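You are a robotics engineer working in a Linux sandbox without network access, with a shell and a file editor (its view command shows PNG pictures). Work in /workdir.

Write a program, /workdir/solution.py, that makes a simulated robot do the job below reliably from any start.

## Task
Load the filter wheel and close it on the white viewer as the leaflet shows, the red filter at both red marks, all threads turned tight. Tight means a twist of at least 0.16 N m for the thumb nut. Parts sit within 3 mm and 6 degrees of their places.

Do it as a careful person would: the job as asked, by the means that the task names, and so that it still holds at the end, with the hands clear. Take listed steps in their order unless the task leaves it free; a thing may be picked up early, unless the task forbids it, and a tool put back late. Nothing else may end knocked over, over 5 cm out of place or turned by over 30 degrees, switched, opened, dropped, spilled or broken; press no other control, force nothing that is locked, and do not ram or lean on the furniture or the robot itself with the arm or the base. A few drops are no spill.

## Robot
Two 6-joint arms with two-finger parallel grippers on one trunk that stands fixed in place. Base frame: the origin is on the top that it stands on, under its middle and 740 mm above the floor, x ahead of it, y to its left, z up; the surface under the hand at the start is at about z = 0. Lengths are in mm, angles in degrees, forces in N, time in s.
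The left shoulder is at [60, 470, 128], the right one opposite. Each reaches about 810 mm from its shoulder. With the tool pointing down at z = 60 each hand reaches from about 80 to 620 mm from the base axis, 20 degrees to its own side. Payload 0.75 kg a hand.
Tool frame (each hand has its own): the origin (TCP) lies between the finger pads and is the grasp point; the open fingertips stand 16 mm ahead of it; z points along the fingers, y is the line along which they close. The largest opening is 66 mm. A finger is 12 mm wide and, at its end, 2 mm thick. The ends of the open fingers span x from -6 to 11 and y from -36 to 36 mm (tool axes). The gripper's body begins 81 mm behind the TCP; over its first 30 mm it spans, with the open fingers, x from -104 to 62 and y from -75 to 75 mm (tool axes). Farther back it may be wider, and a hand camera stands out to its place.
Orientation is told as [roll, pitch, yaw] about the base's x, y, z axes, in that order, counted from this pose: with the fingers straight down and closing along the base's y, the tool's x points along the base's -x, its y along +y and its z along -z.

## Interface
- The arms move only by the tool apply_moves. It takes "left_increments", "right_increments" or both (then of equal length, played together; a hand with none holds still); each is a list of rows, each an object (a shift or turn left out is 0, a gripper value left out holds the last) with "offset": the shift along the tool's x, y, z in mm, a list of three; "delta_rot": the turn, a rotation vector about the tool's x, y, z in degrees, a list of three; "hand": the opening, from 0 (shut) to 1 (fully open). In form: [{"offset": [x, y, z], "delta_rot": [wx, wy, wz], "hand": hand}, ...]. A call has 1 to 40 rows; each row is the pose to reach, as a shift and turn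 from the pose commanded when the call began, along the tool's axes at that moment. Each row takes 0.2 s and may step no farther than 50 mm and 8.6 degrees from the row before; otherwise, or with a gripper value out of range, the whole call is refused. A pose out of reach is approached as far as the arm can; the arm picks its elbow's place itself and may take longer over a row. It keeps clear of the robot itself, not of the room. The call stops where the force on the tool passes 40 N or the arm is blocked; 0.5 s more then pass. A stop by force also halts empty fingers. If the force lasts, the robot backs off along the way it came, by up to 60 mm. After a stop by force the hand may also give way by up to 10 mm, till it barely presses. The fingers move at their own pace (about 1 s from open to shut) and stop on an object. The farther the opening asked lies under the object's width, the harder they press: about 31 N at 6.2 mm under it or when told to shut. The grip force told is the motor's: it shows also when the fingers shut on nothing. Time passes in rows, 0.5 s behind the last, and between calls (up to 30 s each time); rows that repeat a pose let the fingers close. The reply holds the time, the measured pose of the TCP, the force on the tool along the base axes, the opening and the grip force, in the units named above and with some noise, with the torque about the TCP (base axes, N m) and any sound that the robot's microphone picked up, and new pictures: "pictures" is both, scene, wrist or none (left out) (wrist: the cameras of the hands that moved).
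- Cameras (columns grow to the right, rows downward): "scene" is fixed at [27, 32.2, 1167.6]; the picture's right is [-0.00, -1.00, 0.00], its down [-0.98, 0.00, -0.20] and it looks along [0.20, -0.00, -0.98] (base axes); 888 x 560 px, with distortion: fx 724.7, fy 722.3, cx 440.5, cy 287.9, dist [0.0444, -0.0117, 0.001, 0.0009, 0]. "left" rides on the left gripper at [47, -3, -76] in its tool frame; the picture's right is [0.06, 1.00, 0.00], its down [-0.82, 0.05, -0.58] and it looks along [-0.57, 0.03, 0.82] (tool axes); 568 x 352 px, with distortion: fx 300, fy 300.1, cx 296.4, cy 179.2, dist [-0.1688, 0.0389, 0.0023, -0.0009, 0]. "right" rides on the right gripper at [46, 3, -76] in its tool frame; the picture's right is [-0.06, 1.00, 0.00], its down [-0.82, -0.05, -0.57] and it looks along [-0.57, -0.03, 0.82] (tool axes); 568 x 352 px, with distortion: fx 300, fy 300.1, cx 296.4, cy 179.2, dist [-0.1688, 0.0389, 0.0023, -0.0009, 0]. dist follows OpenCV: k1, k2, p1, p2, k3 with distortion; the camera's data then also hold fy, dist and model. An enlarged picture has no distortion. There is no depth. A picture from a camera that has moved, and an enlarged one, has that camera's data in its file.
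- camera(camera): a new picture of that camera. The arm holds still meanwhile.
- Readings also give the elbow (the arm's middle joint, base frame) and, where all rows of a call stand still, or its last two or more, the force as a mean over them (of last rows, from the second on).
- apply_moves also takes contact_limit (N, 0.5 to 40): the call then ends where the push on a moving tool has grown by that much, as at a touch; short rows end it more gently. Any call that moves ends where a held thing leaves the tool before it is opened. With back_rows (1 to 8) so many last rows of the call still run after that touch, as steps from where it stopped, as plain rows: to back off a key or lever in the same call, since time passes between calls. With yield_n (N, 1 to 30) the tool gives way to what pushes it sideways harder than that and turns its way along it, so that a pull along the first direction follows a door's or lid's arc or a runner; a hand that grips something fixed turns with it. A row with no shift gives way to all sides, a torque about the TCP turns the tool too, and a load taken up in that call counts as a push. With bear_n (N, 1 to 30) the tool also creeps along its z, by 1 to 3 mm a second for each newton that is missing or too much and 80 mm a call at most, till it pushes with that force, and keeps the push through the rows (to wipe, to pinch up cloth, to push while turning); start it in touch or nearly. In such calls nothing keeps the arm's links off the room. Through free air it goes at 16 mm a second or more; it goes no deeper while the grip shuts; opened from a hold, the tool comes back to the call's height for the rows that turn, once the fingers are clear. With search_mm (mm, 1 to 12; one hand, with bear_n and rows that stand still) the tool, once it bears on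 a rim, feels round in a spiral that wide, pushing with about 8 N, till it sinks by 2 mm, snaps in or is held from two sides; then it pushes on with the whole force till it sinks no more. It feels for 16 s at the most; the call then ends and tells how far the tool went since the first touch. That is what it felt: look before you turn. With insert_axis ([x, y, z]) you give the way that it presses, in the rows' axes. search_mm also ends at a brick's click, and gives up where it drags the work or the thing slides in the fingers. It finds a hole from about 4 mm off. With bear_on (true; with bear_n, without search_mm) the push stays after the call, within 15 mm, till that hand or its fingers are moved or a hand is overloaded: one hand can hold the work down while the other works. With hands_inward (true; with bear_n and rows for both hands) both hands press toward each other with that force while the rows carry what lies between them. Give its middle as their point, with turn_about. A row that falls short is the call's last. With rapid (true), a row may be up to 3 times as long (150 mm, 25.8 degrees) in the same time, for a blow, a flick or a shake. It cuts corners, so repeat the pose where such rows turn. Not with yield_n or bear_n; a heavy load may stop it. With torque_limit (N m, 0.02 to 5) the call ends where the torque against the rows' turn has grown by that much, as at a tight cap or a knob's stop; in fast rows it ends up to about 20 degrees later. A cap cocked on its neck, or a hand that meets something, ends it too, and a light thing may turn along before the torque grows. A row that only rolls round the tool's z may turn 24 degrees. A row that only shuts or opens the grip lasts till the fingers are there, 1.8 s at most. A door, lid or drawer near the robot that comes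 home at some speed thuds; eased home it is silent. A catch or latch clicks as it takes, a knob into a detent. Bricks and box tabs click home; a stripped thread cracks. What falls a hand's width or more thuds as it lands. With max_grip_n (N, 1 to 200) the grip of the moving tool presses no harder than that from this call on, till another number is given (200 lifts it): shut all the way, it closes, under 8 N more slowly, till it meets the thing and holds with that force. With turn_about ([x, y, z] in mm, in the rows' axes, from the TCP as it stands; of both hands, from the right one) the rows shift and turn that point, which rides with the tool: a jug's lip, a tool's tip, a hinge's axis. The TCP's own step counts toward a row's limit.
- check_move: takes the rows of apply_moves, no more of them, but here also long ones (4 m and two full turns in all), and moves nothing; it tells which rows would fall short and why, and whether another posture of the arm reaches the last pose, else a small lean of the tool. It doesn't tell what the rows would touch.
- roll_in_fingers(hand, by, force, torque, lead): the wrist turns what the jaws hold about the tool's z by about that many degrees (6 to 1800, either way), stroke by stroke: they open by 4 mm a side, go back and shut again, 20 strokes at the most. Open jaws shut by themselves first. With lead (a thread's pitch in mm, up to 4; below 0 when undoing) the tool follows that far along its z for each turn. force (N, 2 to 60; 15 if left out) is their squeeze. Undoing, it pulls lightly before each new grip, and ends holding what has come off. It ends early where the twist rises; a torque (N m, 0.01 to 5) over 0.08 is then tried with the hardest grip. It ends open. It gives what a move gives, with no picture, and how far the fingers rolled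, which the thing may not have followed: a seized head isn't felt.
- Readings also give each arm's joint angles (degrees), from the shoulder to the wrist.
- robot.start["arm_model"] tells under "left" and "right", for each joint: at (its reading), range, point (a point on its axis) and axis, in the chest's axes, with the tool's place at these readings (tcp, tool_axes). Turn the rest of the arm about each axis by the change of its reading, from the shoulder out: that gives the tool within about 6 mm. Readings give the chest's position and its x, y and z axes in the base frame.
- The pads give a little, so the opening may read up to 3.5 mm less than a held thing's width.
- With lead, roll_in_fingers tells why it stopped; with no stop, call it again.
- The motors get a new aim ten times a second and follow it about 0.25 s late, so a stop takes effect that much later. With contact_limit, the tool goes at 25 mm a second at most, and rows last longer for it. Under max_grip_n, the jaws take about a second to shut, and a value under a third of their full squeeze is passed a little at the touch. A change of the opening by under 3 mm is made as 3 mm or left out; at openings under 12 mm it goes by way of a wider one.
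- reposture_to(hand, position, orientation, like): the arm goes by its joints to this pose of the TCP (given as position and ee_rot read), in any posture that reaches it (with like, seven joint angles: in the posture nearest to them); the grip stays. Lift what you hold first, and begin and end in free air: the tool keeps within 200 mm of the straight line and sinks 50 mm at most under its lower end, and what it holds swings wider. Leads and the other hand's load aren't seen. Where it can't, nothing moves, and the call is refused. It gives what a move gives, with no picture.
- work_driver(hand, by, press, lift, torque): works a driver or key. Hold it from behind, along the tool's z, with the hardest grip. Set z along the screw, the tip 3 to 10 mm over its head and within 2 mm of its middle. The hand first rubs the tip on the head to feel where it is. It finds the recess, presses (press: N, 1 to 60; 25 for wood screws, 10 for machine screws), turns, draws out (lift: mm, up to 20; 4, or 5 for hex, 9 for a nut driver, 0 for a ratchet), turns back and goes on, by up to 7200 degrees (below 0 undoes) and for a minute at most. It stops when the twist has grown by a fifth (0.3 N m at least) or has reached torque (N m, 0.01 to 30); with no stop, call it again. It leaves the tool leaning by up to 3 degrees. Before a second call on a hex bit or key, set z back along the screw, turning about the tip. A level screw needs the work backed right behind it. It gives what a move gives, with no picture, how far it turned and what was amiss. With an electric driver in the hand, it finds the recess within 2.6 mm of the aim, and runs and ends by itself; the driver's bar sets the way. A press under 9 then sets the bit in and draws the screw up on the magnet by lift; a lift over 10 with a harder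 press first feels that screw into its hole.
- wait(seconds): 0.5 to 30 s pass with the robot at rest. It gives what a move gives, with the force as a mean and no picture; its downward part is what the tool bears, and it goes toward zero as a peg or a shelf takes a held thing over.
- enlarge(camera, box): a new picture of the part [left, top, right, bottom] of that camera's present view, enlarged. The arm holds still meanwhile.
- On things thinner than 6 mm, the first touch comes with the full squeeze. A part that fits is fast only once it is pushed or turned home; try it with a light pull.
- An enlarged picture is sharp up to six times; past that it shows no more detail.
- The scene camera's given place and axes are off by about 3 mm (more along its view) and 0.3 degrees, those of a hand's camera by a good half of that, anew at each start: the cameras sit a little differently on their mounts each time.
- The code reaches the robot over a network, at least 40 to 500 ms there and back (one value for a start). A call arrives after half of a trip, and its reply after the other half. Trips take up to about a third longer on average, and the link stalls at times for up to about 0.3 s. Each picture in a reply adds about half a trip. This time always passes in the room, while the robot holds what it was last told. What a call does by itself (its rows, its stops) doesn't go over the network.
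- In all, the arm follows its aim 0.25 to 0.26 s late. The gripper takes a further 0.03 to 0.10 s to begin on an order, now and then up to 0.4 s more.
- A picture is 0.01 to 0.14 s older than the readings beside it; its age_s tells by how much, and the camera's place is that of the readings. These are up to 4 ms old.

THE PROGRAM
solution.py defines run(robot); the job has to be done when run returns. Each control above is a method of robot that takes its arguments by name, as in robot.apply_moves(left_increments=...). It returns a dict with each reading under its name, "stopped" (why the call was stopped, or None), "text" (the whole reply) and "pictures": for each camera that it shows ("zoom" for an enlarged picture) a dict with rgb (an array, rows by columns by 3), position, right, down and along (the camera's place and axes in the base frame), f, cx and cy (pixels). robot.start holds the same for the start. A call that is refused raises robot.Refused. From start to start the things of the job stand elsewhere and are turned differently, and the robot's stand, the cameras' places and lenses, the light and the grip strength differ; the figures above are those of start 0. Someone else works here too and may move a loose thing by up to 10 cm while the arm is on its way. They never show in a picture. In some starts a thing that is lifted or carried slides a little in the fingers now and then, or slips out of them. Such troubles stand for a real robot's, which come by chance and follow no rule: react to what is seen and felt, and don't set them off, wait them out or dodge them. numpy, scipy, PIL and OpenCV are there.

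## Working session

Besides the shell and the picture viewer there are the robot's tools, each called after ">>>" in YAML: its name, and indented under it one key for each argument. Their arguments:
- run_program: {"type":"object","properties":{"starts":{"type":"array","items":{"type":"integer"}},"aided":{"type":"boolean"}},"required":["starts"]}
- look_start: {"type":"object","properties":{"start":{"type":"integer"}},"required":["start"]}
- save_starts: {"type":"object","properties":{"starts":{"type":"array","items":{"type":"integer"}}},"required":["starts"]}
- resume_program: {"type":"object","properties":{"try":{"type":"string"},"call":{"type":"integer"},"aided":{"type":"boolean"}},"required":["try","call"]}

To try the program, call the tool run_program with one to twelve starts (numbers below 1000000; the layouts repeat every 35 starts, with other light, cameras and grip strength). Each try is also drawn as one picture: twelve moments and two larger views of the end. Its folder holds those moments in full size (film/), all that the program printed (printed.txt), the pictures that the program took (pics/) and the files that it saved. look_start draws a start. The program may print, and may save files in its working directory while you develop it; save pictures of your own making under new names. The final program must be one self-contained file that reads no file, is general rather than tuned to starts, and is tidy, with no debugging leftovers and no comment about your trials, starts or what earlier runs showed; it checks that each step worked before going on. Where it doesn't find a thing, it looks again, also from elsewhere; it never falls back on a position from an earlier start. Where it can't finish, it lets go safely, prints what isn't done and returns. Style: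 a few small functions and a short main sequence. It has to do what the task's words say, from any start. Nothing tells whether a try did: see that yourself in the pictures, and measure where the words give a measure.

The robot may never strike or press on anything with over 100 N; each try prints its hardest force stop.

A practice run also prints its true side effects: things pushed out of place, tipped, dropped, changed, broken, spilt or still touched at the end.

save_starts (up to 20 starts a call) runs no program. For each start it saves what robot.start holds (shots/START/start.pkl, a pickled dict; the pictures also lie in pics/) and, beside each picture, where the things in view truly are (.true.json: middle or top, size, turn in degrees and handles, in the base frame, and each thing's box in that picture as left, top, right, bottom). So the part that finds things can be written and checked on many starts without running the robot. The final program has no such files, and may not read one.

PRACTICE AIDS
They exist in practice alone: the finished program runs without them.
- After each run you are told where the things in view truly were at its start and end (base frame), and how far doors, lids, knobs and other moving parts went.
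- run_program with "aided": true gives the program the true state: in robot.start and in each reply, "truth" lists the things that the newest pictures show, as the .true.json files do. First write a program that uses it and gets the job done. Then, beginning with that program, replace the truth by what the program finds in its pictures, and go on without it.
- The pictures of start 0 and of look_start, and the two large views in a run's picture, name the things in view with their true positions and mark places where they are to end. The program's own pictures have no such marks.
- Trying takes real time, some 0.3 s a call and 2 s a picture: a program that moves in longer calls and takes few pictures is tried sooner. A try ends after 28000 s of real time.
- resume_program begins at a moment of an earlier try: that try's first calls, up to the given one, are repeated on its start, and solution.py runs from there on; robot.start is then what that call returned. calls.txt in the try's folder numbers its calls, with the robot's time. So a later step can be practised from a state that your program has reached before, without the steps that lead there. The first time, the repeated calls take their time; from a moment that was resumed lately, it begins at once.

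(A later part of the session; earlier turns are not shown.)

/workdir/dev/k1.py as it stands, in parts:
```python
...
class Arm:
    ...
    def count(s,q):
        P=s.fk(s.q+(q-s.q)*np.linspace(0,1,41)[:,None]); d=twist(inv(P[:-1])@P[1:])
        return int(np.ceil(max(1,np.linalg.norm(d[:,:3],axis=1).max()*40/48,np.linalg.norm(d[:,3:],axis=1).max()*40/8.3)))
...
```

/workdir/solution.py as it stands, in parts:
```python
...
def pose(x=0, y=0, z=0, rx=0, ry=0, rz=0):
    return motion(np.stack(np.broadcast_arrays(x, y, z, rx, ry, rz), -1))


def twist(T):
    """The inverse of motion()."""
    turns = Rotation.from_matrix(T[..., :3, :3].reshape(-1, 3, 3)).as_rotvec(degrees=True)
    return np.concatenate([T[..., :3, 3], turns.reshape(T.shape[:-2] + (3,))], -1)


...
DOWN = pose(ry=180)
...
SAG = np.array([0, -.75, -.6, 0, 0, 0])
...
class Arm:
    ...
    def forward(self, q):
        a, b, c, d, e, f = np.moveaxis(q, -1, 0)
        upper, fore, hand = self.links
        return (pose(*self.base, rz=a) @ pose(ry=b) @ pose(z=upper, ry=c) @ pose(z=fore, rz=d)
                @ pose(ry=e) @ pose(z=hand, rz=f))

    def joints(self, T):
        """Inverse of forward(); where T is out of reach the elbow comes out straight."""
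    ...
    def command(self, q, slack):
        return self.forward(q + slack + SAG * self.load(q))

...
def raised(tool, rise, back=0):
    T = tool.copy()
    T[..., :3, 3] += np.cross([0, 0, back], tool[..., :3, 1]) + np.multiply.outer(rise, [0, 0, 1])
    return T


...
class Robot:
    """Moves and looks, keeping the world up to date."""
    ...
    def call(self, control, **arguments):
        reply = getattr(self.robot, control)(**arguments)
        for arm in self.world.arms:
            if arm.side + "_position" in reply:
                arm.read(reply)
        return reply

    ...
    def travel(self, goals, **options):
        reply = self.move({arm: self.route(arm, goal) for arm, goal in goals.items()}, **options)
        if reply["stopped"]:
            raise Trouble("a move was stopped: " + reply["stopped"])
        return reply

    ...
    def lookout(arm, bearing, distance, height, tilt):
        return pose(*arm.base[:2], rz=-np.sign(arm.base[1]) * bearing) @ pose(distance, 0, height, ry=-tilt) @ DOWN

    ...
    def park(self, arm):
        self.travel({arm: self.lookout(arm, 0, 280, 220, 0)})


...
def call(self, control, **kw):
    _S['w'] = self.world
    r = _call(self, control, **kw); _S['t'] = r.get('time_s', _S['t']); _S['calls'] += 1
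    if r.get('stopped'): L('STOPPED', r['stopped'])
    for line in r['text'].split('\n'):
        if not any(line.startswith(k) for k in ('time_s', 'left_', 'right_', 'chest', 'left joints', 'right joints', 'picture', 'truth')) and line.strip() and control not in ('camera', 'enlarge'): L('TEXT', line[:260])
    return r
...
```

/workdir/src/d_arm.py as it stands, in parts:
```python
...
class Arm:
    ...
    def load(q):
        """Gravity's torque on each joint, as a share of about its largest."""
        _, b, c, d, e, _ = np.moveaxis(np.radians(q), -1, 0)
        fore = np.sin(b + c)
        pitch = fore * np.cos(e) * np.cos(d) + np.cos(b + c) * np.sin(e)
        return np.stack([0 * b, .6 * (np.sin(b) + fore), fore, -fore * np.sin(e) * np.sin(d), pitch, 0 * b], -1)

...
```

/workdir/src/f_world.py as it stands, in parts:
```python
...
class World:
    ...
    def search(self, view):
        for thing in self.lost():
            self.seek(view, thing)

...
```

```bash
cd /workdir; head -95 runs/010_start0/log.txt | cut -c1-190
```

```text
5 c1  mv l [70.01, -50.37, 60.43, 0.0, 1.09, 54.71] miss [0.06, 0.04, -0.09, 0.12, 0.35, 0.11] F [5.0, 1.6, 3.3]
5 c1  mv r [-65.77, -22.52, 12.51, 0.06, 21.15, -50.47] miss [-0.06, -0.08, -0.22, -0.01, 0.4, -0.06] F [5.3, 0.0, 2.0]
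5 c2  v1 
5 c2  v1 found leaflet [531.8  46.4  -0. ] 0
5 c2  v1 found viewer [335.2   4.2  -0. ] -170
5 c2  v1 found wheel [320.  289.5  -0. ] 102
5 c2  v1 found cover [ 408.8 -242.7   -0. ] 21
5 c2  v1 found red [ 197.9 -378.4    0. ] 11
5 c2  v1 found orange [ 291.7 -441.5    0. ] -2
5 c2  v1 found yellow [209.7 486.1  -0. ] -2
5 c2  v1 found blue [504.5 464.4   0. ] 3
5 c2  v1 found nut [482.1  96.2  -0. ] 2
5 c3  v2 vie 0.95/1 | cov 1.00/1 | red 1.00/2 | ora 0.99/2
5 c3  v2 found green [ 250.2 -193.9   -0. ] 9
5 c3  v2 found purple [  78.  -230.6   -0. ] -6
5 c3  > transfer wheel viewer
5 c3   > approach left wheel
26 c4    mv l [-40.91, 12.18, 20.51, -5.05, -43.08, 113.2] miss [0.18, 0.5, -0.19, 0.38, -0.23, -0.01] F [-1.3, 0.8, 2.3]
26 c5    v3 whe 1.00/9 [ 3.9  4.8 -2.3 -2.5  0.2  0.9] | vie 0.83/1
28 c6    mv l [-7.55, 0.39, 12.79, 0.17, -15.84, -7.02] miss [-0.09, -0.2, -0.1, -0.15, 0.52, -0.19] F [2.0, -1.6, 1.1]
30 c7    mv l [0.04, 0.28, 0.0, 0.27, -0.37, 0.0] miss [-0.02, -0.25, 0.18, 0.2, -0.25, -0.02] F [-0.3, 0.2, 1.6]
30 c7    settle 2 [ 0.5 -0.2 -0.6 -0.1  0.3  0. ]
30 c8    v4 whe 1.00/1 [ 0.   1.5  0.2 -0.2  0.3  0.1]
31 c9    mv l [-0.11, 0.0, 0.0, -0.31, 0.33, 0.0] miss [0.07, 0.07, 0.18, -0.19, -0.16, 0.15] F [-0.6, 1.0, 1.0]
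31 c9    settle 1 [-0.2 -0.6  0.6  0.4 -0.2  0. ]
33 c10    mv l [-0.07, 3.48, 2.47, -0.32, -6.38, 0.61] miss [0.14, 0.39, -0.65, 0.05, 0.28, 0.19] F [1.5, -0.7, 2.2]
34 c11    mv l [-0.18, 0.0, 0.0, 0.15, 0.78, -0.38] miss [-0.08, 0.02, 0.32, -0.06, -0.53, -0.01] F [1.0, -1.2, 1.0]
34 c11    settle 2 [-0.4 -0.2  0.9  0.6 -0.1 -0. ]
34 c12    v5 whe 0.98/2 [ 0.3 -0.2 -0.8 -0.1  0.2  0. ]
34 c12   < True
34 c12   > clasp left wheel
36 c13   width 27.7 q [-33.6  14.7 115.8  -4.7  49.5 106.5]
36 c13   > lift left wheel
37 c14    mv l [-0.0, -2.79, -1.67, 0.33, 4.45, -0.57] miss [-0.51, 0.15, -0.18, 0.3, -0.07, -0.5] F [0.8, -1.2, -5.8]
37 c15    v6 whe 0.84/0 [ 1.   0.6 -0.1 -0.   0.   0.1]
40 c16    mv l [-0.0, -7.86, -9.44, 0.72, 17.24, -1.67] miss [0.28, -0.39, 0.09, -0.28, 0.14, 0.52] F [0.5, -0.2, -5.2]
40 c16   > set_in left wheel viewer
44 c17    mv l [-26.88, 40.27, -56.91, 4.95, 9.71, -115.36] miss [0.32, -0.21, 0.47, -0.03, -0.21, -0.03] F [-4.4, 7.9, -4.5]
44 c18    v7 whe 0.86/0 [ 0.1 -0.1 -0.   0.  -0.   0. ] | vie 0.96/3 [ 5.   2.2 -3.9 -0.  -0.   0.2] | nut 0.97/1 | gre 0.87/2
46 c19    mv l [-0.66, 0.37, 2.56, -0.28, -2.99, -0.69] miss [-0.16, 0.02, 0.36, 0.05, -0.16, -0.05] F [0.3, -0.5, 0.0]
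47 c20    mv l [0.14, -0.22, 0.0, 0.0, -0.21, 0.0] miss [-0.01, 0.17, 0.11, -0.08, 0.12, -0.15] F [-1.8, 3.6, -4.2]
48 c21    mv l [0.0, -0.24, 0.0, 0.1, -0.23, 0.0] miss [0.08, 0.28, -0.25, -0.05, 0.14, 0.07] F [1.1, -4.2, -2.2]
49 c22    mv l [-0.06, 0.0, 0.0, 0.0, 0.09, 0.0] miss [0.06, -0.02, 0.38, 0.24, -0.09, -0.06] F [1.6, -3.0, -4.4]
50 c23    mv l [-0.09, -0.33, 0.0, -0.16, -0.27, 0.0] miss [-0.16, 0.32, -0.01, 0.0, -0.25, -0.2] F [4.4, -8.2, -1.4]
51 c24    mv l [0.2, -0.31, 0.0, -0.1, 0.26, 0.4] miss [0.17, 0.08, 0.13, -0.2, 0.2, 0.52] F [2.2, -4.9, -4.7]
52 c25    mv l [-0.17, -0.16, 0.0, 0.2, -0.33, -0.52] miss [0.06, 0.03, -0.18, 0.04, 0.37, -0.13] F [4.7, -7.8, -3.3]
52 c25    settle 7 [-0.4 -0.9  0.5  0.2  0.1  0.2]
52 c26    v8 whe 0.85/0 [ 0. -0.  0.  0. -0. -0.] | vie 0.41/2 [-0.4 -0.4 -0.2  0.1 -0.1 -0.1] | cov 1.00/13 | nut 0.95/19 | gre 0.78/17
54 c27    mv l [0.0, 0.7, -0.93, -0.14, 0.95, 0.0] miss [-0.1, -0.54, -1.1, 0.09, 0.2, -0.05] F [-3.9, 7.8, -4.2]
55 c28    mv l [0.1, 0.53, 1.1, -0.08, -0.2, 0.27] miss [0.02, 0.07, 0.04, -0.32, -0.19, -0.11] F [-0.5, -1.0, 0.1]
56 c29    mv l [0.0, 0.0, 0.0, 0.28, 0.14, 0.0] miss [0.06, 0.01, 0.16, 0.47, -0.15, 0.3] F [-0.6, -0.8, -0.5]
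57 c30    mv l [-0.04, -0.18, 0.0, -0.51, 0.0, 0.0] miss [0.01, 0.2, -0.01, -0.32, 0.54, 0.03] F [1.7, -3.3, -3.5]
58 c31    mv l [-0.0, -0.2, 0.0, 0.31, -0.53, 0.0] miss [0.02, 0.18, 0.06, -0.12, -0.39, -0.01] F [2.9, -6.1, -2.5]
59 c32    mv l [-0.02, -0.21, 0.0, 0.13, 0.33, 0.0] miss [-0.03, 0.15, 0.08, 0.4, 0.05, -0.06] F [3.7, -4.8, -3.3]
60 c33    mv l [0.0, -0.2, 0.0, -0.34, -0.14, 0.0] miss [-0.04, 0.13, 0.07, -0.3, -0.19, -0.0] F [5.5, -10.6, -2.0]
60 c33    settle 7 [ 1.3  0.9 -1.5  0.3 -0.2 -0.1]
60 c34    v9 whe 0.88/0 [ 0.  0. -0.  0.  0. -0.] | vie 0.78/8 [-0.   0.9  0.4 -0.3 -0.1  0.3] | cov 0.47/3 | nut 0.98/13 | gre 0.83/7
62 c35    mv l [0.08, 0.29, -0.99, 0.24, 0.85, 0.0] miss [-0.07, -0.41, -0.77, 0.22, 0.32, -0.04] F [-3.4, 9.1, -4.2]
63 c36    mv l [0.06, 0.84, 0.0, -0.2, 0.46, 0.0] miss [-0.04, -0.55, 0.08, 0.09, -0.34, 0.03] F [0.0, 1.0, 0.7]
64 c37    mv l [0.0, 0.5, 0.0, 0.0, 0.26, 0.0] miss [0.06, -0.18, 0.32, -0.22, -0.34, -0.01] F [0.4, 0.0, -1.6]
64 c37    settle 3 [ 0.2  0.2  0.1 -0.1 -0.2 -0.1]
64 c37    > lower left wheel
65 c38     mv l [-0.02, 0.0, 1.33, 0.11, -1.45, 0.0] miss [-0.07, 0.43, 0.18, 0.23, 0.39, -0.1] F [1.2, -0.7, 0.1]
66 c39     mv l [0.05, -0.34, 0.97, -0.18, -1.71, 0.0] miss [-0.1, 0.37, 0.07, 0.15, 0.33, -0.05] F [4.4, -7.8, 0.0]
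68 c40     mv l [0.08, -0.17, 0.9, -0.12, -1.5, 0.0] miss [-0.08, 0.1, -0.15, 0.03, 0.29, 0.02] F [3.9, -6.0, -0.4]
69 c41     mv l [0.07, 0.0, 1.29, 0.0, -1.66, 0.0] miss [-0.11, 0.05, -0.06, 0.04, 0.19, 0.03] F [3.3, -8.9, 0.5]
70 c42     mv l [0.13, 0.72, 0.0, -0.09, -0.34, 0.0] miss [-0.06, 0.16, 0.17, -0.04, -0.14, 0.08] F [-0.6, 1.9, -1.3]
71 c43     mv l [0.08, -0.27, 1.38, 0.0, -1.73, 0.0] miss [-0.01, 0.24, -0.16, -0.15, 0.31, 0.01] F [4.6, -10.9, -1.4]
72 c44     mv l [0.0, 0.0, 1.06, 0.17, -1.53, 0.0] miss [-0.02, 0.07, -0.4, -0.11, 0.61, -0.14] F [4.2, -8.5, -0.3]
73 c45     mv l [0.0, 0.34, 1.03, 0.15, -1.57, 0.0] miss [-0.21, -0.27, -0.15, 0.34, 0.42, -0.19] F [0.4, -2.7, 12.8]
73 c45    < 0.7 [ 0.8 -0.2  0.7 -0.1  0.3 -0. ]
73 c45   > release left wheel viewer
77 c47    mv l [0.0, -1.96, -7.29, -0.01, 9.25, 0.04] miss [-0.04, 0.56, -0.39, -0.02, 0.34, -0.09] F [1.0, -2.4, -4.5]
77 c48   v10 whe 0.86/3 [0.6 0.1 0.6 0.2 0.4 0. ] | vie 0.89/3 [-0.1  0.2 -0.5  0.2  0.1  0.2] | cov 0.99/4 | nut 0.99/0
77 c48  > transfer blue wheel
77 c48   > approach left blue
82 c49    mv l [61.5, -31.26, 47.1, -1.8, -22.25, 18.93] miss [0.15, -0.56, 0.47, -0.63, 0.11, 0.18] F [7.1, -0.3, -0.8]
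82 c50    v11 blu 0.86/0 [-0.8  1.6 -0.2  0.   0.1 -0. ]
84 c51    mv l [-0.65, 12.97, -0.91, 0.55, -12.0, -0.27] miss [0.29, 0.42, -0.9, -0.0, -0.05, 0.11] F [-4.7, -0.4, -0.4]
86 c52    mv l [-0.27, 0.0, 0.0, 0.0, 1.52, 0.0] miss [0.17, 0.08, -0.11, 0.08, 0.12, 0.17] F [-2.7, 0.1, 0.4]
87 c53    mv l [-0.18, -0.5, 1.01, -0.07, -1.58, -0.27] miss [-0.04, 0.04, 0.75, -0.35, -0.18, 0.25] F [5.8, 0.4, -1.7]
88 c54    mv l [0.09, -0.44, 0.0, 0.17, -0.99, 0.0] miss [-0.1, 0.24, 0.03, 0.54, 0.5, -0.43] F [3.1, -0.9, -2.2]
89 c55    mv l [0.0, -0.26, 0.0, -0.25, -0.55, 0.0] miss [0.08, -0.2, 0.14, -0.34, -0.69, 0.09] F [6.7, -0.2, -1.6]
90 c56    mv l [0.0, 0.63, -0.93, 0.14, 1.93, 0.0] miss [-0.08, -0.45, -0.33, 0.53, 0.21, -0.64] F [-5.1, 0.9, 0.0]
91 c57    mv l [0.04, 0.63, 0.0, -0.42, 0.31, 0.71] miss [-0.06, -0.09, -0.17, -0.46, 0.19, 0.98] F [-3.6, 0.2, 0.9]
91 c57    settle 7 [-1.  -1.6 -1.3  0.4  0.2  0.7]
91 c58    v12 blu 0.99/1 [-1.3  0.   0.2  0.   0.1 -1.4]
93 c59    mv l [0.16, 0.0, 0.0, 0.22, 0.57, 0.68] miss [-0.08, 0.26, -0.03, 0.18, -0.04, -0.38] F [-4.8, -0.1, 0.8]
93 c59    settle 1 [ 0.4 -0.1  0.7 -0.   1.  -0.2]
94 c60    mv l [0.1, 1.79, 2.19, -0.43, -4.98, 0.69] miss [0.01, -0.27, 0.71, -0.23, -0.09, -0.15] F [0.1, -0.1, 2.9]
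95 c61    mv l [0.0, 0.0, 0.0, 0.14, -1.14, 0.0] miss [0.03, 0.27, 0.12, 0.31, 0.28, 0.28] F [-3.0, -0.4, 1.1]
96 c62    mv l [-0.03, -0.43, 0.0, -0.33, -0.39, 0.0] miss [0.07, 0.12, -0.04, -0.44, -0.09, 0.41] F [5.0, 0.1, -2.8]
96 c62    settle 3 [-0.3 -0.5  0.7  0.2 -1.   0. ]
96 c63    v13 blu 1.00/0 [-0.2  0.  -0.  -0.  -0.  -0.1]
96 c63   < True
```

```bash
cd /workdir; cat > dev/an7.py <<'E'
import pickle,glob,sys,numpy as np
np.set_printoptions(precision=2,suppress=True,linewidth=170)
M=[]
for f in sorted(glob.glob(f'runs/{sys.argv[1]}_start*/end.pkl')): M+=[m for m in pickle.load(open(f,'rb'))[0] if m[5]==1 and not m[6]]
q0,sl,g,q1=(np.array([m[i] for m in M]) for i in (1,2,3,4)); d=g-q0; got=q1-q0
for j in range(6):
    s=np.sign(d[:,j]); o=f'j{j}'
    still=abs(d[:,j])<=.01; x=got[still,j]*np.sign(sl[still,j]); o+=f' still n{still.sum()} {x.mean():+.2f}±{x.std():.2f}'
    for lo,hi in ((.01,.3),(.3,1.2),(1.2,8),(8,999)):
        for rev in (0,1):
            k=(abs(d[:,j])>lo)&(abs(d[:,j])<=hi)&((s*sl[:,j]<0)==rev)
            x=((got-d)[:,j]*s)[k]
            o+=f' | {"RS"[1-rev]}{hi} n{k.sum()} '+(f'{x.mean():+.2f}±{x.std():.2f}' if k.sum() else '')
    print(o)
E
python3 dev/an7.py 010; grep -v " mv " runs/010_start14/log.txt | sed -n 18,75p | cut -c1-170
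```

```text
j0 still n77 +0.03±0.08 | S0.3 n60 +0.01±0.10 | R0.3 n55 -0.04±0.10 | S1.2 n2 +0.23±0.07 | R1.2 n5 -0.12±0.12 | S8 n22 -3.01±1.05 | R8 n4 -0.09±0.11 | S999 n23 -4.93±11.60 | R999 n10 +0.06±0.40
j1 still n67 +0.06±0.08 | S0.3 n34 -0.08±0.16 | R0.3 n24 -0.21±0.18 | S1.2 n46 -0.20±0.27 | R1.2 n29 -0.17±0.40 | S8 n16 -2.26±2.46 | R8 n13 +0.10±0.28 | S999 n15 +0.03±0.44 | R999 n14 +0.30±0.28
j2 still n144 +0.09±0.16 | S0.3 n0  | R0.3 n2 +0.09±0.41 | S1.2 n4 -0.30±0.08 | R1.2 n28 +0.46±0.26 | S8 n29 -3.10±2.12 | R8 n23 +0.32±0.33 | S999 n20 -0.33±1.24 | R999 n8 -0.02±0.38
j3 still n47 +0.09±0.16 | S0.3 n42 +0.11±0.19 | R0.3 n77 +0.12±0.20 | S1.2 n26 -0.45±0.56 | R1.2 n44 +0.14±0.25 | S8 n19 -0.85±1.05 | R8 n2 -0.00±0.01 | S999 n0  | R999 n1 +0.15±0.00
j4 still n20 +0.17±0.21 | S0.3 n35 +0.09±0.26 | R0.3 n35 +0.03±0.18 | S1.2 n33 +0.08±0.33 | R1.2 n43 +0.13±0.31 | S8 n26 -2.62±2.66 | R8 n27 +0.10±0.30 | S999 n28 -3.15±5.03 | R999 n11 +0.04±0.40
j5 still n125 +0.07±0.20 | S0.3 n12 +0.04±0.17 | R0.3 n16 +0.05±0.23 | S1.2 n14 -0.02±0.27 | R1.2 n48 +0.26±0.31 | S8 n15 -1.55±0.82 | R8 n9 -0.31±1.06 | S999 n17 +0.03±0.36 | R999 n2 +0.14±0.13
40 c12  v10 whe 1.00/4 | blu 1.00/0 | nut 1.00/0
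40 c13  v11 cov 0.83/5 | red 0.49/2 | ora 0.58/3
44 c15  v12 whe 1.00/13 | vie 0.83/17 | cov 0.92/1 | yel 0.85/2 | blu 1.00/0
44 c15  v12 found green [ 276.3 -177.3    0. ] -6
44 c16  v13 cov 0.79/14 | vie 0.88/2 | whe 1.00/3 | gre 0.70/2 | ora 0.73/2
48 c17  TEXT left hand out of reach, approached as far as the arm can: row 4 (row 4: the arm would meet the robot's body; short by 6.0 mm and 1.0 degrees)
48 c18  v14 cov 0.88/0 | vie 0.32/0 | whe 0.66/1 | red 0.86/1 | ora 0.89/1 | gre 0.00/0 | yel 0.97/1 | blu 0.97/1 | nut 0.93/0
48 c18  v14 found purple [ 168.3 -222.3    0. ] 8
48 c19  v15 cov 0.84/1 | vie 0.36/0 | red 0.98/1 | ora 0.92/1 | pur 0.71/4 | gre 0.00/0
48 c20  v16 cov 0.82/0 | vie 0.37/0 | whe 0.60/0 | pur 0.73/1 | gre 0.00/0 | yel 0.82/0
48 c21  v17 vie 0.48/0 | whe 0.61/0 | yel 0.83/0 | blu 0.84/0
48 c22  v18 cov 0.82/0 | vie 0.36/0 | red 0.94/0 | ora 0.86/0 | pur 0.72/0 | gre 0.00/0
48 c23  v19 cov 0.85/1 | vie 0.37/1 | whe 0.64/0 | pur 0.76/1 | gre 0.00/0 | blu 0.92/0 | nut 1.00/0
48 c24  v20 vie 0.33/1 | whe 0.61/1 | yel 0.84/0 | blu 0.79/1 | nut 1.00/0
48 c25  v21 whe 0.97/7 | vie 0.83/8 | yel 0.94/0 | gre 0.88/1 | pur 0.90/2
48 c26  v22 cov 0.82/3 | vie 0.83/3 | whe 1.00/2 | pur 0.48/0 | gre 0.81/1 | ora 0.96/1
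63 c27  TEXT left hand out of reach, approached as far as the arm can: row 1 (row 1: the arm would meet the robot's body; short by 12.0 mm and 3.0 degrees)
63 c27  TEXT right hand out of reach, approached as far as the arm can: row 1 (row 1: the arm would meet the robot's body; short by 14.0 mm and 3.0 degrees)
63 c28  v23 whe 0.96/1 | vie 0.85/3 | yel 0.91/1 | gre 0.93/1 | pur 0.96/0
63 c29  v24 cov 0.82/0 | vie 0.82/3 | whe 1.00/0 | pur 0.47/1 | gre 0.80/0 | ora 0.92/1
66 c31  v25 whe 1.00/1 | vie 0.85/2 | cov 0.97/2 | gre 0.90/0 | pur 0.83/1 | ora 0.99/0 | red 0.95/0
66 c32  v26 vie 0.83/2 | cov 0.74/3 | whe 0.93/1 | gre 0.75/0 | nut 0.91/0 | blu 0.75/1
70 c34  v27 cov 0.96/0 | vie 0.46/1 | whe 0.97/2 | red 0.84/1 | ora 0.89/1 | pur 0.92/1 | gre 0.00/0 | yel 0.98/0 | blu 0.98/1 | nut 0.93/0
70 c35  v28 cov 0.89/1 | vie 0.27/0 | red 0.99/1 | ora 0.91/1 | pur 0.89/0 | gre 0.00/0
70 c36  v29 cov 0.91/0 | vie 0.52/0 | whe 0.96/0 | pur 0.91/0 | gre 0.00/0 | yel 0.83/0
70 c37  v30 vie 1.00/1 | whe 0.96/1 | yel 0.83/0 | blu 0.81/0
70 c38  v31 cov 0.91/0 | vie 0.50/1 | red 0.95/0 | ora 0.86/0 | pur 0.88/0 | gre 0.00/0
70 c39  v32 cov 0.90/1 | vie 0.54/1 | whe 0.96/1 | pur 0.98/1 | gre 0.00/0 | blu 0.88/0 | nut 1.00/0
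70 c40  v33 vie 0.52/0 | whe 0.94/2 | yel 0.85/1 | blu 0.80/1 | nut 1.00/0
70 c41  v34 whe 1.00/6 | vie 0.71/1
70 c41  v34 found leaflet [520.4 -47.8   0. ] 0
70 c42  v35 cov 0.91/10 | vie 0.59/5 | gre 0.53/0 | nut 0.86/2
70 c42  > transfer wheel viewer
85 c43   > approach left wheel
88 c45    v36 whe 0.94/3 [-1.8  0.2  0.8 -0.6 -0.1 -0.1] | nut 1.00/1
95 c52    settle 7 [ 0.2 -0.3 -0.3  0.5  0.2  0.4]
95 c53    v37 whe 0.87/1 [ 0.2 -0.4  0.2 -0.2 -0.1  0.2]
95 c53    settle 0 [ 0.6 -0.2 -0.2  0.5  0.3  0.6]
97 c54    settle 1 [-1.   0.1  0.5 -0.3 -0.3 -0.6]
97 c55    v38 whe 0.94/1 [ 0.   0.2  0.2 -0.1 -0.1  0.1]
97 c55   < True
97 c55   > clasp left wheel
98 c56   width 27.7 q [-49.2  13.9 118.   11.8  45.2 -80.6]
98 c56   > lift left wheel
100 c58    v39 whe 0.89/2 [ 2.4  1.3 -0.2 -0.2 -0.1  0.1]
102 c59   > set_in left wheel viewer
106 c61    v40 whe 0.92/0 [-0.   0.1 -0.  -0.   0.   0. ] | cov 0.95/8 | ora 0.95/2
113 c68    settle 7 [1.4 0.2 0.1 0.2 0.2 0.3]
113 c69    v41 whe 0.96/0 [-0.  0. -0. -0. -0. -0.] | cov 0.94/1 | ora 1.00/0
118 c74    settle 5 [ 0.3  0.1 -1.1 -0.4 -0.4  0.1]
118 c75    v42 whe 0.97/0 [ 0.  0.  0.  0. -0.  0.] | cov 0.95/1 | ora 0.95/0
118 c75    settle 0 [ 0.1 -0.1 -1.3 -0.4 -0.4  0.1]
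118 c75    > lower left wheel
122 c79    < 30.2 [ 0.7 -1.2 30.2 -0.5 -0.4  0.1]
129 c87    settle 7 [ 0.3  0.1  0.7 -0.2 -0.3  0.4]
129 c88    v43 whe 0.95/0 [-0.  0.  0.  0.  0.  0.] | cov 0.95/1 | ora 0.91/0
129 c88    settle 0 [ 0.2  0.1  0.4 -0.2 -0.2  0.4]
129 c89    v44 whe 0.96/0 [-0. -0. -0.  0. -0.  0.] | cov 0.95/0 | ora 0.93/0
```

```bash
cd /workdir; python3 - <<'E'
import pickle,numpy as np
np.set_printoptions(precision=2,suppress=True,linewidth=170)
for s in (0,3):
    L=pickle.load(open(f'runs/009_start{s}/log.pkl','rb'))
    R=[r for sd,n,r in L['cal'] if sd=='left'][2:]
    for r in R: print(r['right_position'],r['right_ee_rot'],r['right_joint angles'])
E
grep -h TEXT runs/010_start*/log.txt | cut -c1-200 | awk '{$1="";print}' | sort -k2 | uniq -f1 -w60 -c | head; grep -v " mv " runs/010_start3/log.txt | tail -22 | cut -c1-200;  grep -v " mv " runs/010_start0/log.txt | tail -32 | head -22| cut -c1-220
```

```text
[215.3, -394.8, 326.2] [-1.1, 19.1, 21.9] [25.7, -20.6, 0.0, 94.1, 0.2, 125.7, 3.6]
[215.1, -394.5, 326.7] [-1.1, 19.1, 22.0] [25.7, -20.6, 0.0, 94.0, 0.2, 125.7, 3.6]
[215.2, -394.5, 326.9] [-1.1, 19.1, 22.0] [25.8, -20.6, 0.0, 94.0, 0.2, 125.7, 3.6]
[215.2, -394.4, 327.0] [-1.1, 19.0, 22.0] [25.8, -20.5, 0.0, 93.9, 0.2, 125.7, 3.6]
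[215.3, -394.4, 327.1] [-1.1, 19.0, 22.0] [25.8, -20.5, 0.0, 93.9, 0.2, 125.8, 3.6]
[215.3, -394.4, 327.2] [-1.1, 19.1, 22.0] [25.8, -20.5, 0.0, 93.9, 0.2, 125.8, 3.6]
[201.7, -352.0, 327.5] [-1.1, 19.2, 37.3] [40.0, -18.3, 0.0, 92.0, -0.2, 125.6, 2.3]
[201.8, -352.0, 327.6] [-1.1, 19.1, 37.3] [40.0, -18.3, 0.0, 92.0, -0.3, 125.6, 2.3]
[201.8, -351.9, 327.6] [-1.1, 19.1, 37.4] [40.0, -18.3, 0.0, 91.9, -0.3, 125.6, 2.3]
[201.9, -351.9, 327.6] [-1.1, 19.1, 37.4] [40.0, -18.3, 0.0, 91.9, -0.3, 125.6, 2.3]
[201.9, -351.9, 327.7] [-1.1, 19.1, 37.4] [40.0, -18.3, 0.0, 91.9, -0.3, 125.5, 2.3]
[201.9, -351.8, 327.7] [-1.1, 19.0, 37.4] [40.0, -18.3, 0.0, 91.9, -0.3, 125.5, 2.3]
      2  c27 TEXT left hand out of reach, approached as far as the arm can: row 1 (row 1: the arm would meet the robot's body; short by 12.0 mm and 3.0 degrees)
     22  c164 TEXT right hand out of reach, approached as far as the arm can: row 1 (row 1: the arm would meet the robot's body; short by 10.0 mm and 1.0 degrees)
235 c167    v41 red 0.99/5 [-1.3  1.  -1.5 -0.  -0.2  2.9] | pur 0.95/0
237 c168    TEXT right hand out of reach, approached as far as the arm can: row 1 (row 1: the arm would meet the robot's body; short by 12.0 mm and 1.0 degrees)
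238 c169    TEXT right hand out of reach, approached as far as the arm can: row 1 (row 1: the arm would meet the robot's body; short by 11.0 mm and 1.0 degrees)
239 c170    TEXT right hand out of reach, approached as far as the arm can: row 1 (row 1: the arm would meet the robot's body; short by 12.0 mm and 1.0 degrees)
240 c171    TEXT right hand out of reach, approached as far as the arm can: row 1 (row 1: the arm would meet the robot's body; short by 11.0 mm and 1.0 degrees)
241 c172    TEXT right hand out of reach, approached as far as the arm can: row 1 (row 1: the arm would meet the robot's body; short by 11.0 mm and 1.0 degrees)
242 c173    TEXT right hand out of reach, approached as far as the arm can: row 1 (row 1: the arm would meet the robot's body; short by 11.0 mm and 1.0 degrees)
244 c174    TEXT right hand out of reach, approached as far as the arm can: row 1 (row 1: the arm would meet the robot's body; short by 11.0 mm and 1.0 degrees)
244 c174    settle 7 [  8.3  -1.9 -20.1  -0.1  -0.6   2. ]
245 c175    TEXT right hand out of reach, approached as far as the arm can: row 1 (row 1: the arm would meet the robot's body; short by 20.0 mm and 2.0 degrees)
246 c176    TEXT right hand out of reach, approached as far as the arm can: row 1 (row 1: the arm would meet the robot's body; short by 21.0 mm and 1.0 degrees)
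247 c177    TEXT right hand out of reach, approached as far as the arm can: row 1 (row 1: the arm would meet the robot's body; short by 22.0 mm and 1.0 degrees)
248 c178    TEXT right hand out of reach, approached as far as the arm can: row 1 (row 1: the arm would meet the robot's body; short by 21.0 mm and 1.0 degrees)
249 c179    TEXT right hand out of reach, approached as far as the arm can: row 1 (row 1: the arm would meet the robot's body; short by 21.0 mm and 1.0 degrees)
250 c180    TEXT right hand out of reach, approached as far as the arm can: row 1 (row 1: the arm would meet the robot's body; short by 21.0 mm and 1.0 degrees)
251 c181    TEXT right hand out of reach, approached as far as the arm can: row 1 (row 1: the arm would meet the robot's body; short by 21.0 mm and 1.0 degrees)
251 c181    settle 7 [  2.5  -1.7 -41.1  -0.2  -0.7   2.1]
251 c182    v42 red 1.00/1 [-0.2  0.  -0.3 -0.1 -0.1  0.1] | pur 0.94/0
251 c182   < True
251 c182   > clasp right red
254 c183    TROUBLE the fingers did not close on the red
254 c183   TROUBLE the fingers did not close on the red
148 c98   > set_in left yellow wheel
154 c100    v23 whe 0.94/1 [-0.2  0.9  0.6  0.1  0.1 -0. ] | vie 0.90/0 [-0.1  0.2 -0.3 -0.1  0.1 -0. ] | cov 0.92/1 | yel 0.82/0 [ 0.   0.  -0.1 -0.  -0.1 -0. ] | blu 0.87/0 | gre 0.90/1 | pur 0.93/1 | ora 0.96/0
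163 c107    settle 7 [ 0.3 -0.1  0.3 -0.6  0.2  0.1]
163 c108    v24 whe 0.45/7 [-0.9 -0.6  0.4 -0.1 -0.3 -0. ] | cov 0.87/0 | yel 0.81/0 [ 0.1  0.   0.   0.1 -0.2  0. ] | blu 0.77/0 | pur 0.59/2 | ora 0.79/0
163 c108    settle 0 [ 0.5  0.2  0.4 -0.5  0.2  0.1]
163 c109    v25 whe 0.58/2 [-0.1 -0.2 -0.4 -0.  -0.1 -0.1] | cov 0.85/3 | yel 0.81/0 [ 0.1  0.   0.   0.  -0.1 -0. ] | blu 0.77/1 | pur 0.67/1 | ora 0.95/2
163 c109    settle 0 [ 0.3  0.1  0.6 -0.5  0.1  0.2]
163 c109    > lower left yellow
166 c110    < 14.1 [-0.3 -3.2 14.1 -1.4  0.4 -0.1]
170 c114    settle 3 [-0.1  0.2 -0.3 -0.3  0.1  0.1]
170 c115    v26 whe 0.46/1 [ 0.1 -0.2  0.2 -0.  -0.2  0. ] | cov 0.92/4 | yel 0.83/0 [-0. -0. -0.  0.  0.  0.] | blu 0.79/0 | pur 0.62/0 | ora 0.91/2
170 c115    settle 0 [-0.1 -0.  -0.3 -0.4  0.2  0.1]
170 c116    v27 whe 0.57/3 [ 0.1 -0.1  0.5  0.1 -0.1  0. ] | cov 0.88/0 | yel 0.82/0 [ 0. -0.  0. -0.  0.  0.] | blu 0.78/1 | ora 0.84/0
170 c116    settle 0 [-0.1 -0.2 -0.6 -0.4  0.2  0.1]
170 c116    > lower left yellow
175 c119    < 4.9 [-1.4 -1.   4.9 -0.4  0.4  0.1]
178 c121    settle 1 [ 0.4  0.5  0.7 -0.3  0.2 -0.3]
178 c122    v28 whe 0.57/2 [ 0.   0.3  0.2  0.1  0.1 -0.1] | cov 0.86/4 | yel 0.81/0 [ 0.  0.  0.  0.  0. -0.] | blu 0.79/1 | pur 0.70/0 | ora 0.94/1
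180 c123    settle 1 [ 0.   0.3 -0.9 -0.4  0.1  0.2]
180 c124    v29 whe 0.53/1 [-0.2  0.1 -0.1 -0.   0.  -0.1] | cov 0.91/1 | yel 0.83/0 [-0. -0. -0.  0.  0. -0.] | blu 0.78/0 | ora 0.97/0
180 c124    settle 0 [ 0.   0.4 -0.9 -0.4  0.1  0.2]
180 c124    > lower left yellow
```

```bash
cd /workdir; grep -A22 "163 c109    > lower" runs/010_start0/log.txt | grep -v "v2[0-9]" | cut -c1-150; grep -v " mv " runs/010_start0/log.txt | grep " < " | tail -4
cp solution.py wip/sol_010.py; cat src/[a-h]_*.py > solution.py; cat >> solution.py <<'E'

import pickle,re
def run(robot):
    R=Robot(robot); arm=R.world.arms[1]; out=[]
    R.park(R.world.arms[0]); R.park(arm)
    def probe(tag,Ts):
        Ts=np.concatenate([raised(Ts[0],max(200-Ts[0][2,3],0))[None],Ts])
        rows=twist(inv(arm.command(arm.q,arm.slack))@Ts)
        try: t=robot.check_move(right_increments=[dict(offset=r[:3].tolist(),delta_rot=r[3:].tolist()) for r in rows])['text']
        except robot.Refused as e: t='REF '+str(e)
        out.append((tag,Ts,t))
    r=np.arange(300,110,-5)
    for b in (-40,0,45,90):
        for z in (23,124):
            for psi in (0,45,90,135,-45,-90,-135):
                for tilt in (0,15):
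                    probe(('own',b,z,psi,tilt),pose(*arm.base[:2],rz=b)@pose(r,0,z,rz=psi)@pose(ry=-tilt)@DOWN)
    for az in (-110,-80,-50,-20):
        for z in (23,124,300):
            for psi in (0,45,90,135,-45,-90,-135):
                probe(('pole',az,z,psi,0),pose(rz=az)@pose(r-60,0,z,rz=psi+90-az)@DOWN)
    for rr in (200,240,300):
        for z in (220,300):
            probe(('sweep',rr,z,0,-12),R.lookout(arm,np.arange(0,150,4),rr,z,-12))
    pickle.dump(out,open('probe.pkl','wb'))
E
```

```text
163 c109    > lower left yellow
166 c110     mv l [0.08, 0.63, 0.0, -0.56, -0.26, 0.61] miss [0.05, -0.57, -0.06, 0.14, -0.56, 0.31] F [-0.2, 1.4, 1.9]
166 c110    < 14.1 [-0.3 -3.2 14.1 -1.4  0.4 -0.1]
167 c111    mv l [-0.05, -0.21, -0.97, 0.62, 2.46, -1.24] miss [0.07, 0.01, -0.63, 0.32, -0.21, -0.03] F [0.8, -1.6, -3.8]
168 c112    mv l [-0.07, 0.45, 1.1, -0.68, -0.68, 0.48] miss [0.04, -0.49, 0.25, -0.43, 0.18, 0.3] F [0.4, -1.5, 1.6]
169 c113    mv l [-0.01, 0.4, 0.0, 0.17, -0.53, 0.0] miss [-0.04, -0.11, 0.15, 0.62, 0.02, -0.29] F [-0.6, 0.5, 2.2]
170 c114    mv l [-0.04, 0.0, 0.0, -0.35, -0.26, 0.0] miss [0.01, 0.06, 0.02, -0.12, -0.01, 0.12] F [1.0, -0.9, 1.4]
170 c114    settle 3 [-0.1  0.2 -0.3 -0.3  0.1  0.1]
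170 c115    settle 0 [-0.1 -0.  -0.3 -0.4  0.2  0.1]
170 c116    settle 0 [-0.1 -0.2 -0.6 -0.4  0.2  0.1]
170 c116    > lower left yellow
173 c117     mv l [0.0, 0.45, 0.0, 0.0, -0.1, 0.0] miss [0.0, -0.14, 0.15, -0.36, -0.3, 0.37] F [-1.1, 1.4, 0.8]
174 c118     mv l [0.0, 0.61, 0.0, 0.14, -0.14, 0.0] miss [-0.04, -0.22, -0.01, -0.15, -0.27, -0.21] F [-1.6, 3.3, 4.6]
175 c119     mv l [0.09, 0.76, 0.0, -0.13, 0.09, 0.58] miss [-0.07, -0.72, 0.02, -0.12, -0.2, -0.09] F [-1.5, 4.3, 6.7]
175 c119    < 4.9 [-1.4 -1.   4.9 -0.4  0.4  0.1]
177 c120    mv l [0.05, -1.09, -1.13, 1.16, 2.64, -1.26] miss [-0.02, 0.19, -0.53, -0.12, 0.52, -0.54] F [0.5, -0.9, -3.8]
178 c121    mv l [0.0, 0.27, 1.01, -0.15, -1.43, 0.91] miss [0.09, -0.28, 0.48, -0.56, -0.42, 0.89] F [-0.3, -1.6, 2.8]
178 c121    settle 1 [ 0.4  0.5  0.7 -0.3  0.2 -0.3]
180 c123    mv l [-0.2, 0.0, 0.0, 0.69, -0.37, -1.03] miss [0.03, 0.07, 0.22, -0.31, -0.28, 0.28] F [1.1, -0.4, 2.2]
180 c123    settle 1 [ 0.   0.3 -0.9 -0.4  0.1  0.2]
166 c110    < 14.1 [-0.3 -3.2 14.1 -1.4  0.4 -0.1]
175 c119    < 4.9 [-1.4 -1.   4.9 -0.4  0.4  0.1]
184 c127    < 4.4 [-1.  -1.2  4.4 -0.5  0.  -0. ]
210 c152    < 12.9 [-1.4 -1.7 12.9 -0.9  0.8  0.1]
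```

>>> run_program:
  starts: [3]

```text
start 3: the program ran to its end; ended at 81 s after 204 calls; force stops 0; side effects: none; picture: runs/011_start3/film.png
truly, at the start (base frame, mm): filter viewer middle [287.0, 33.0, 44.0], turned -171.0 degrees; filter wheel middle [360.0, 278.0, 15.0], turned 74.0 degrees; red filter middle [168.0, -357.0, 8.0], turned 127.0 degrees; yellow filter middle [249.0, 418.0, 8.0], turned -95.0 degrees; blue filter middle [366.0, 427.0, 8.0], turned 155.0 degrees; orange filter middle [364.0, -367.0, 8.0], turned -129.0 degrees; green filter middle [152.0, -119.0, 8.0], turned -77.0 degrees; purple filter middle [66.0, -216.0, 8.0], turned 27.0 degrees; wheel cover middle [363.0, -189.0, 8.0], turned 72.0 degrees; thumb nut middle [428.0, 79.0, 9.0], turned 77.0 degrees; leaflet middle [604.0, 42.0, 133.0], turned -88.0 degrees
truly, at the end (base frame, mm): filter viewer middle [287.0, 33.0, 44.0], turned -171.0 degrees; filter wheel middle [360.0, 278.0, 15.0], turned 74.0 degrees; red filter middle [168.0, -357.0, 8.0], turned 127.0 degrees; yellow filter middle [249.0, 418.0, 8.0], turned -95.0 degrees; blue filter middle [366.0, 427.0, 8.0], turned 155.0 degrees; orange filter middle [364.0, -367.0, 8.0], turned -129.0 degrees; green filter middle [152.0, -119.0, 8.0], turned -77.0 degrees; purple filter middle [66.0, -216.0, 8.0], turned 27.0 degrees; wheel cover middle [363.0, -189.0, 8.0], turned 72.0 degrees; thumb nut middle [428.0, 79.0, 9.0], turned 77.0 degrees; large lens cell middle [390.0, -860.0, 10.0], turned -90.0 degrees
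```

```bash
cd /workdir; python3 - <<'E'
import pickle,re,numpy as np
O=pickle.load(open('runs/011_start3/probe.pkl','rb'))
print(O[0][2][:700]); print(O[-1][2][:400])
line={}
for tag,Ts,t in O:
    m=re.search(r'row (\d+): ([^;]*)',t)
    if t.startswith('REF'): v='REF'
    elif not m: v='ok'
    else:
        k=int(m[1])-1; p=Ts[k][:3,3]; why='B' if 'body' in m[2] else 'j' if 'joint' in m[2] else '?'
        v=f"{why}{np.hypot(*(p[:2]-[60,-470])):.0f}" if tag[0]=='own' else f"{why}{np.hypot(*p[:2]):.0f}" if tag[0]=='pole' else f'{why}{(k-1)*4}'
    line.setdefault(tag[:3],[]).append(v)
for k,v in line.items(): print(k,*v)
E
```

```text
right hand would fall short: row 35, 36, 37, 38, 39 (row 35: the arm would meet the robot's body; short by 5.0 mm and 0.0 degrees; no clear posture reaches the last pose from here)
right hand would fall short: row 22, 23, 24, 25, 26, 27, 28, 29, 30, 31, 32, 33, 34, 35, 36, 37, 38, 39 (row 22: the arm would meet the robot's body; short by 19.0 mm and 4.0 degrees; no clear posture reaches the last pose from here)
('own', -40, 23) B135 B195 B175 B185 B175 B175 B170 B155 B170 B180 B175 B175 B175 B160
('own', -40, 124) ok ok ok ok ok ok ok ok ok ok ok ok ok ok
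('own', 0, 23) B135 B185 B165 B175 B170 B170 B170 B160 B170 B175 B170 B165 B165 B155
('own', 0, 124) ok ok ok ok ok ok ok ok ok ok ok ok ok ok
('own', 45, 23) B135 B190 B165 B175 B170 B170 B170 B160 B170 B180 B170 B170 B165 B150
('own', 45, 124) ok ok ok ok ok ok ok ok ok ok ok ok ok ok
('own', 90, 23) B300 B300 B300 B300 B300 B300 j300 j300 B300 B300 B300 B300 B300 B300
('own', 90, 124) B300 B300 B300 B300 B300 B300 j300 j300 B300 B300 B300 B300 B300 B300
('pole', -110, 23) B240 B240 B240 B240 B240 B240 B240
('pole', -110, 124) B240 B240 B240 B240 B240 B240 B240
('pole', -110, 300) B240 B240 B240 B240 B240 B240 B240
('pole', -80, 23) B240 B240 B240 j240 B240 B240 B240
('pole', -80, 124) B240 B240 B240 j240 B240 B240 B240
('pole', -80, 300) B240 B240 B240 j240 B240 B240 B240
('pole', -50, 23) B205 B205 B205 j240 B205 B205 B205
('pole', -50, 124) B205 B205 B205 j240 B205 B205 B205
('pole', -50, 300) B205 B205 B205 j240 B205 B205 B205
('pole', -20, 23) B165 B160 B165 j240 B165 B165 B165
('pole', -20, 124) B160 B165 B160 j240 B160 B160 B160
('pole', -20, 300) B160 B165 B160 j240 B160 B160 B160
('sweep', 200, 220) B80
('sweep', 200, 300) B80
('sweep', 240, 220) B80
('sweep', 240, 300) B80
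('sweep', 300, 220) B80
('sweep', 300, 300) B80
```

```bash
cd /workdir; cat src/[a-h]_*.py > solution.py; cat >> solution.py <<'E'

import pickle,re
def run(robot):
    R=Robot(robot); out=[]
    for arm in R.world.arms: R.park(arm)
    def probe(tag,Ts):
        Ts=np.concatenate([raised(Ts[0],max(200-Ts[0][2,3],0))[None],Ts])
        rows=twist(inv(arm.command(arm.q,arm.slack))@Ts)
        try: t=robot.check_move(**{arm.side+'_increments':[dict(offset=r[:3].tolist(),delta_rot=r[3:].tolist()) for r in rows]})['text']
        except robot.Refused as e: t='REF '+str(e)
        m=re.search(r'row (\d+): ([^;]*)',t); sh=re.search(r'row ([\d, ]+)',t)
        out.append(f"{arm.side} {tag} "+(f"{m[2][-22:]} {arm.joints(Ts[int(m[1])-1]).round().tolist()} {Ts[int(m[1])-1][:3,3].round().tolist()} n={sh[1].count(',')+1} {t[-50:]}" if m else t[:30]))
    for arm in R.world.arms:
        s=-np.sign(arm.base[1])
        for rr,z,psi,tilt in ((180,150,0,0),(250,23,0,0),(250,23,90,20),(250,23,-90,20),(250,350,0,0),(450,100,0,0),(560,100,0,15)):
            probe((rr,z,psi,tilt),pose(*arm.base[:2],rz=s*np.arange(50,125,2))@pose(rr,0,z,rz=s*psi)@pose(ry=-tilt)@DOWN)
        probe('out',R.lookout(arm,-np.arange(0,150,4),250,200,0))
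    open('probe.txt','w').write('\n'.join(out))
E
```

```text
(no output)
```

>>> run_program:
  starts: [0]

```text
start 0: the program ran to its end; ended at 13 s after 18 calls; force stops 0; side effects: none; picture: runs/012_start0/film.png
truly, at the start (base frame, mm): filter viewer middle [326.0, 8.0, 44.0], turned -80.0 degrees; filter wheel middle [310.0, 292.0, 15.0], turned -167.0 degrees; red filter middle [190.0, -374.0, 8.0], turned 99.0 degrees; yellow filter middle [199.0, 488.0, 8.0], turned 144.0 degrees; blue filter middle [492.0, 466.0, 8.0], turned 153.0 degrees; orange filter middle [283.0, -437.0, 8.0], turned 3.0 degrees; green filter middle [241.0, -189.0, 8.0], turned -147.0 degrees; purple filter middle [69.0, -227.0, 8.0], turned 26.0 degrees; wheel cover middle [400.0, -239.0, 8.0], turned -68.0 degrees; thumb nut middle [472.0, 99.0, 9.0], turned 164.0 degrees; leaflet middle [614.0, 50.0, 133.0], turned -90.0 degrees
truly, at the end (base frame, mm): filter viewer middle [326.0, 8.0, 44.0], turned -80.0 degrees; filter wheel middle [310.0, 292.0, 15.0], turned -167.0 degrees; red filter middle [190.0, -374.0, 8.0], turned 99.0 degrees; yellow filter middle [199.0, 488.0, 8.0], turned 144.0 degrees; blue filter middle [492.0, 466.0, 8.0], turned 153.0 degrees; orange filter middle [283.0, -437.0, 8.0], turned 3.0 degrees; green filter middle [241.0, -189.0, 8.0], turned -147.0 degrees; purple filter middle [69.0, -227.0, 8.0], turned 26.0 degrees; wheel cover middle [400.0, -239.0, 8.0], turned -68.0 degrees; thumb nut middle [472.0, 99.0, 9.0], turned 164.0 degrees; large lens cell middle [390.0, -860.0, 10.0], turned -90.0 degrees
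```

```bash
cd /workdir; cat runs/012_start0/probe.txt | cut -c1-190
```

```text
left (180, 150, 0, 0)  meet the robot's body [-78.0, -22.0, 124.0, 0.0, 78.0, 0.0] [98.0, 294.0, 150.0] n=24  no clear posture reaches the last pose from here)
left (250, 23, 0, 0)  meet the robot's body [-78.0, 7.0, 128.0, 0.0, 46.0, 0.0] [112.0, 225.0, 23.0] n=24  no clear posture reaches the last pose from here)
left (250, 23, 90, 20)  meet the robot's body [-77.0, 10.0, 127.0, -25.0, 52.0, 122.0] [51.0, 220.0, 23.0] n=17  no clear posture reaches the last pose from here)
left (250, 23, -90, 20)  meet the robot's body [-77.0, 10.0, 127.0, 25.0, 52.0, -122.0] [177.0, 249.0, 23.0] n=32  no clear posture reaches the last pose from here)
left (250, 350, 0, 0)  meet the robot's body [-78.0, -5.0, 72.0, 0.0, 113.0, 0.0] [112.0, 225.0, 350.0] n=24  no clear posture reaches the last pose from here)
left (450, 100, 0, 0)  meet the robot's body [-78.0, 32.0, 75.0, 0.0, 73.0, -0.0] [154.0, 30.0, 100.0] n=24  no clear posture reaches the last pose from here)
left (560, 100, 0, 15)  meet the robot's body [-78.0, 44.0, 56.0, -0.0, 65.0, -0.0] [177.0, -78.0, 100.0] n=24  no clear posture reaches the last pose from here)
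left out  meet the robot's body [68.0, -9.0, 105.0, 0.0, 84.0, 0.0] [154.0, 702.0, 200.0] n=21  no clear posture reaches the last pose from here)
right (180, 150, 0, 0)  meet the robot's body [80.0, -22.0, 124.0, 0.0, 78.0, -0.0] [91.0, -293.0, 150.0] n=23  no clear posture reaches the last pose from here)
right (250, 23, 0, 0)  meet the robot's body [78.0, 7.0, 128.0, -0.0, 46.0, 0.0] [112.0, -225.0, 23.0] n=24  no clear posture reaches the last pose from here)
right (250, 23, 90, 20)  meet the robot's body [77.0, 10.0, 127.0, 25.0, 52.0, -122.0] [51.0, -220.0, 23.0] n=17  no clear posture reaches the last pose from here)
right (250, 23, -90, 20)  meet the robot's body [79.0, 10.0, 127.0, -25.0, 52.0, 122.0] [170.0, -245.0, 23.0] n=31  no clear posture reaches the last pose from here)
right (250, 350, 0, 0)  meet the robot's body [78.0, -5.0, 72.0, -0.0, 113.0, 0.0] [112.0, -225.0, 350.0] n=24  no clear posture reaches the last pose from here)
right (450, 100, 0, 0)  meet the robot's body [78.0, 32.0, 75.0, -0.0, 73.0, -0.0] [154.0, -30.0, 100.0] n=24  no clear posture reaches the last pose from here)
right (560, 100, 0, 15)  meet the robot's body [78.0, 44.0, 56.0, 0.0, 65.0, -0.0] [177.0, 78.0, 100.0] n=24  no clear posture reaches the last pose from here)
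right out  meet the robot's body [-68.0, -9.0, 105.0, -0.0, 84.0, -0.0] [154.0, -702.0, 200.0] n=21  no clear posture reaches the last pose from here)
```

```bash
cd /workdir; cat src/[a-h]_*.py > solution.py; cat >> solution.py <<'E'

import pickle,re
def run(robot):
    R=Robot(robot); out=[]; arm=R.world.arms[0]
    R.park(arm); R.travel({arm:R.lookout(arm,-10,540,140,10)}); R.travel({arm:R.lookout(arm,-5,540,90,10)})
    c=arm.q+arm.slack+SAG*arm.load(arm.q)
    for j,s,n,k in ((0,0,10,1),(4,.2,10,1),(4,-.2,10,1),(3,.2,10,1),(3,-.2,10,1),(0,.1,10,1),(0,-.1,10,1),(1,.25,10,1),(1,-.25,14,1),(2,.25,12,1),(2,-.25,12,1),(4,.2,10,4),(4,-.2,10,4),(1,.25,14,4)):
        for i in range(n):
            d=np.eye(6)[j]*s; rows=twist(inv(arm.forward(c))@arm.forward(c+np.outer(np.arange(1,k+1)/k,d))); c=c+d; q=arm.q
            r=R.call('apply_moves',left_increments=[dict(offset=x[:3].tolist(),delta_rot=x[3:].tolist()) for x in rows])
            out.append((j,s,k,q,arm.q,c,r['left_ft_force'],r['left_torque'],r['left_joint angles']))
    pickle.dump((out,robot.start['arm_model']),open('probe.pkl','wb'))
E
```

```text
(no output)
```

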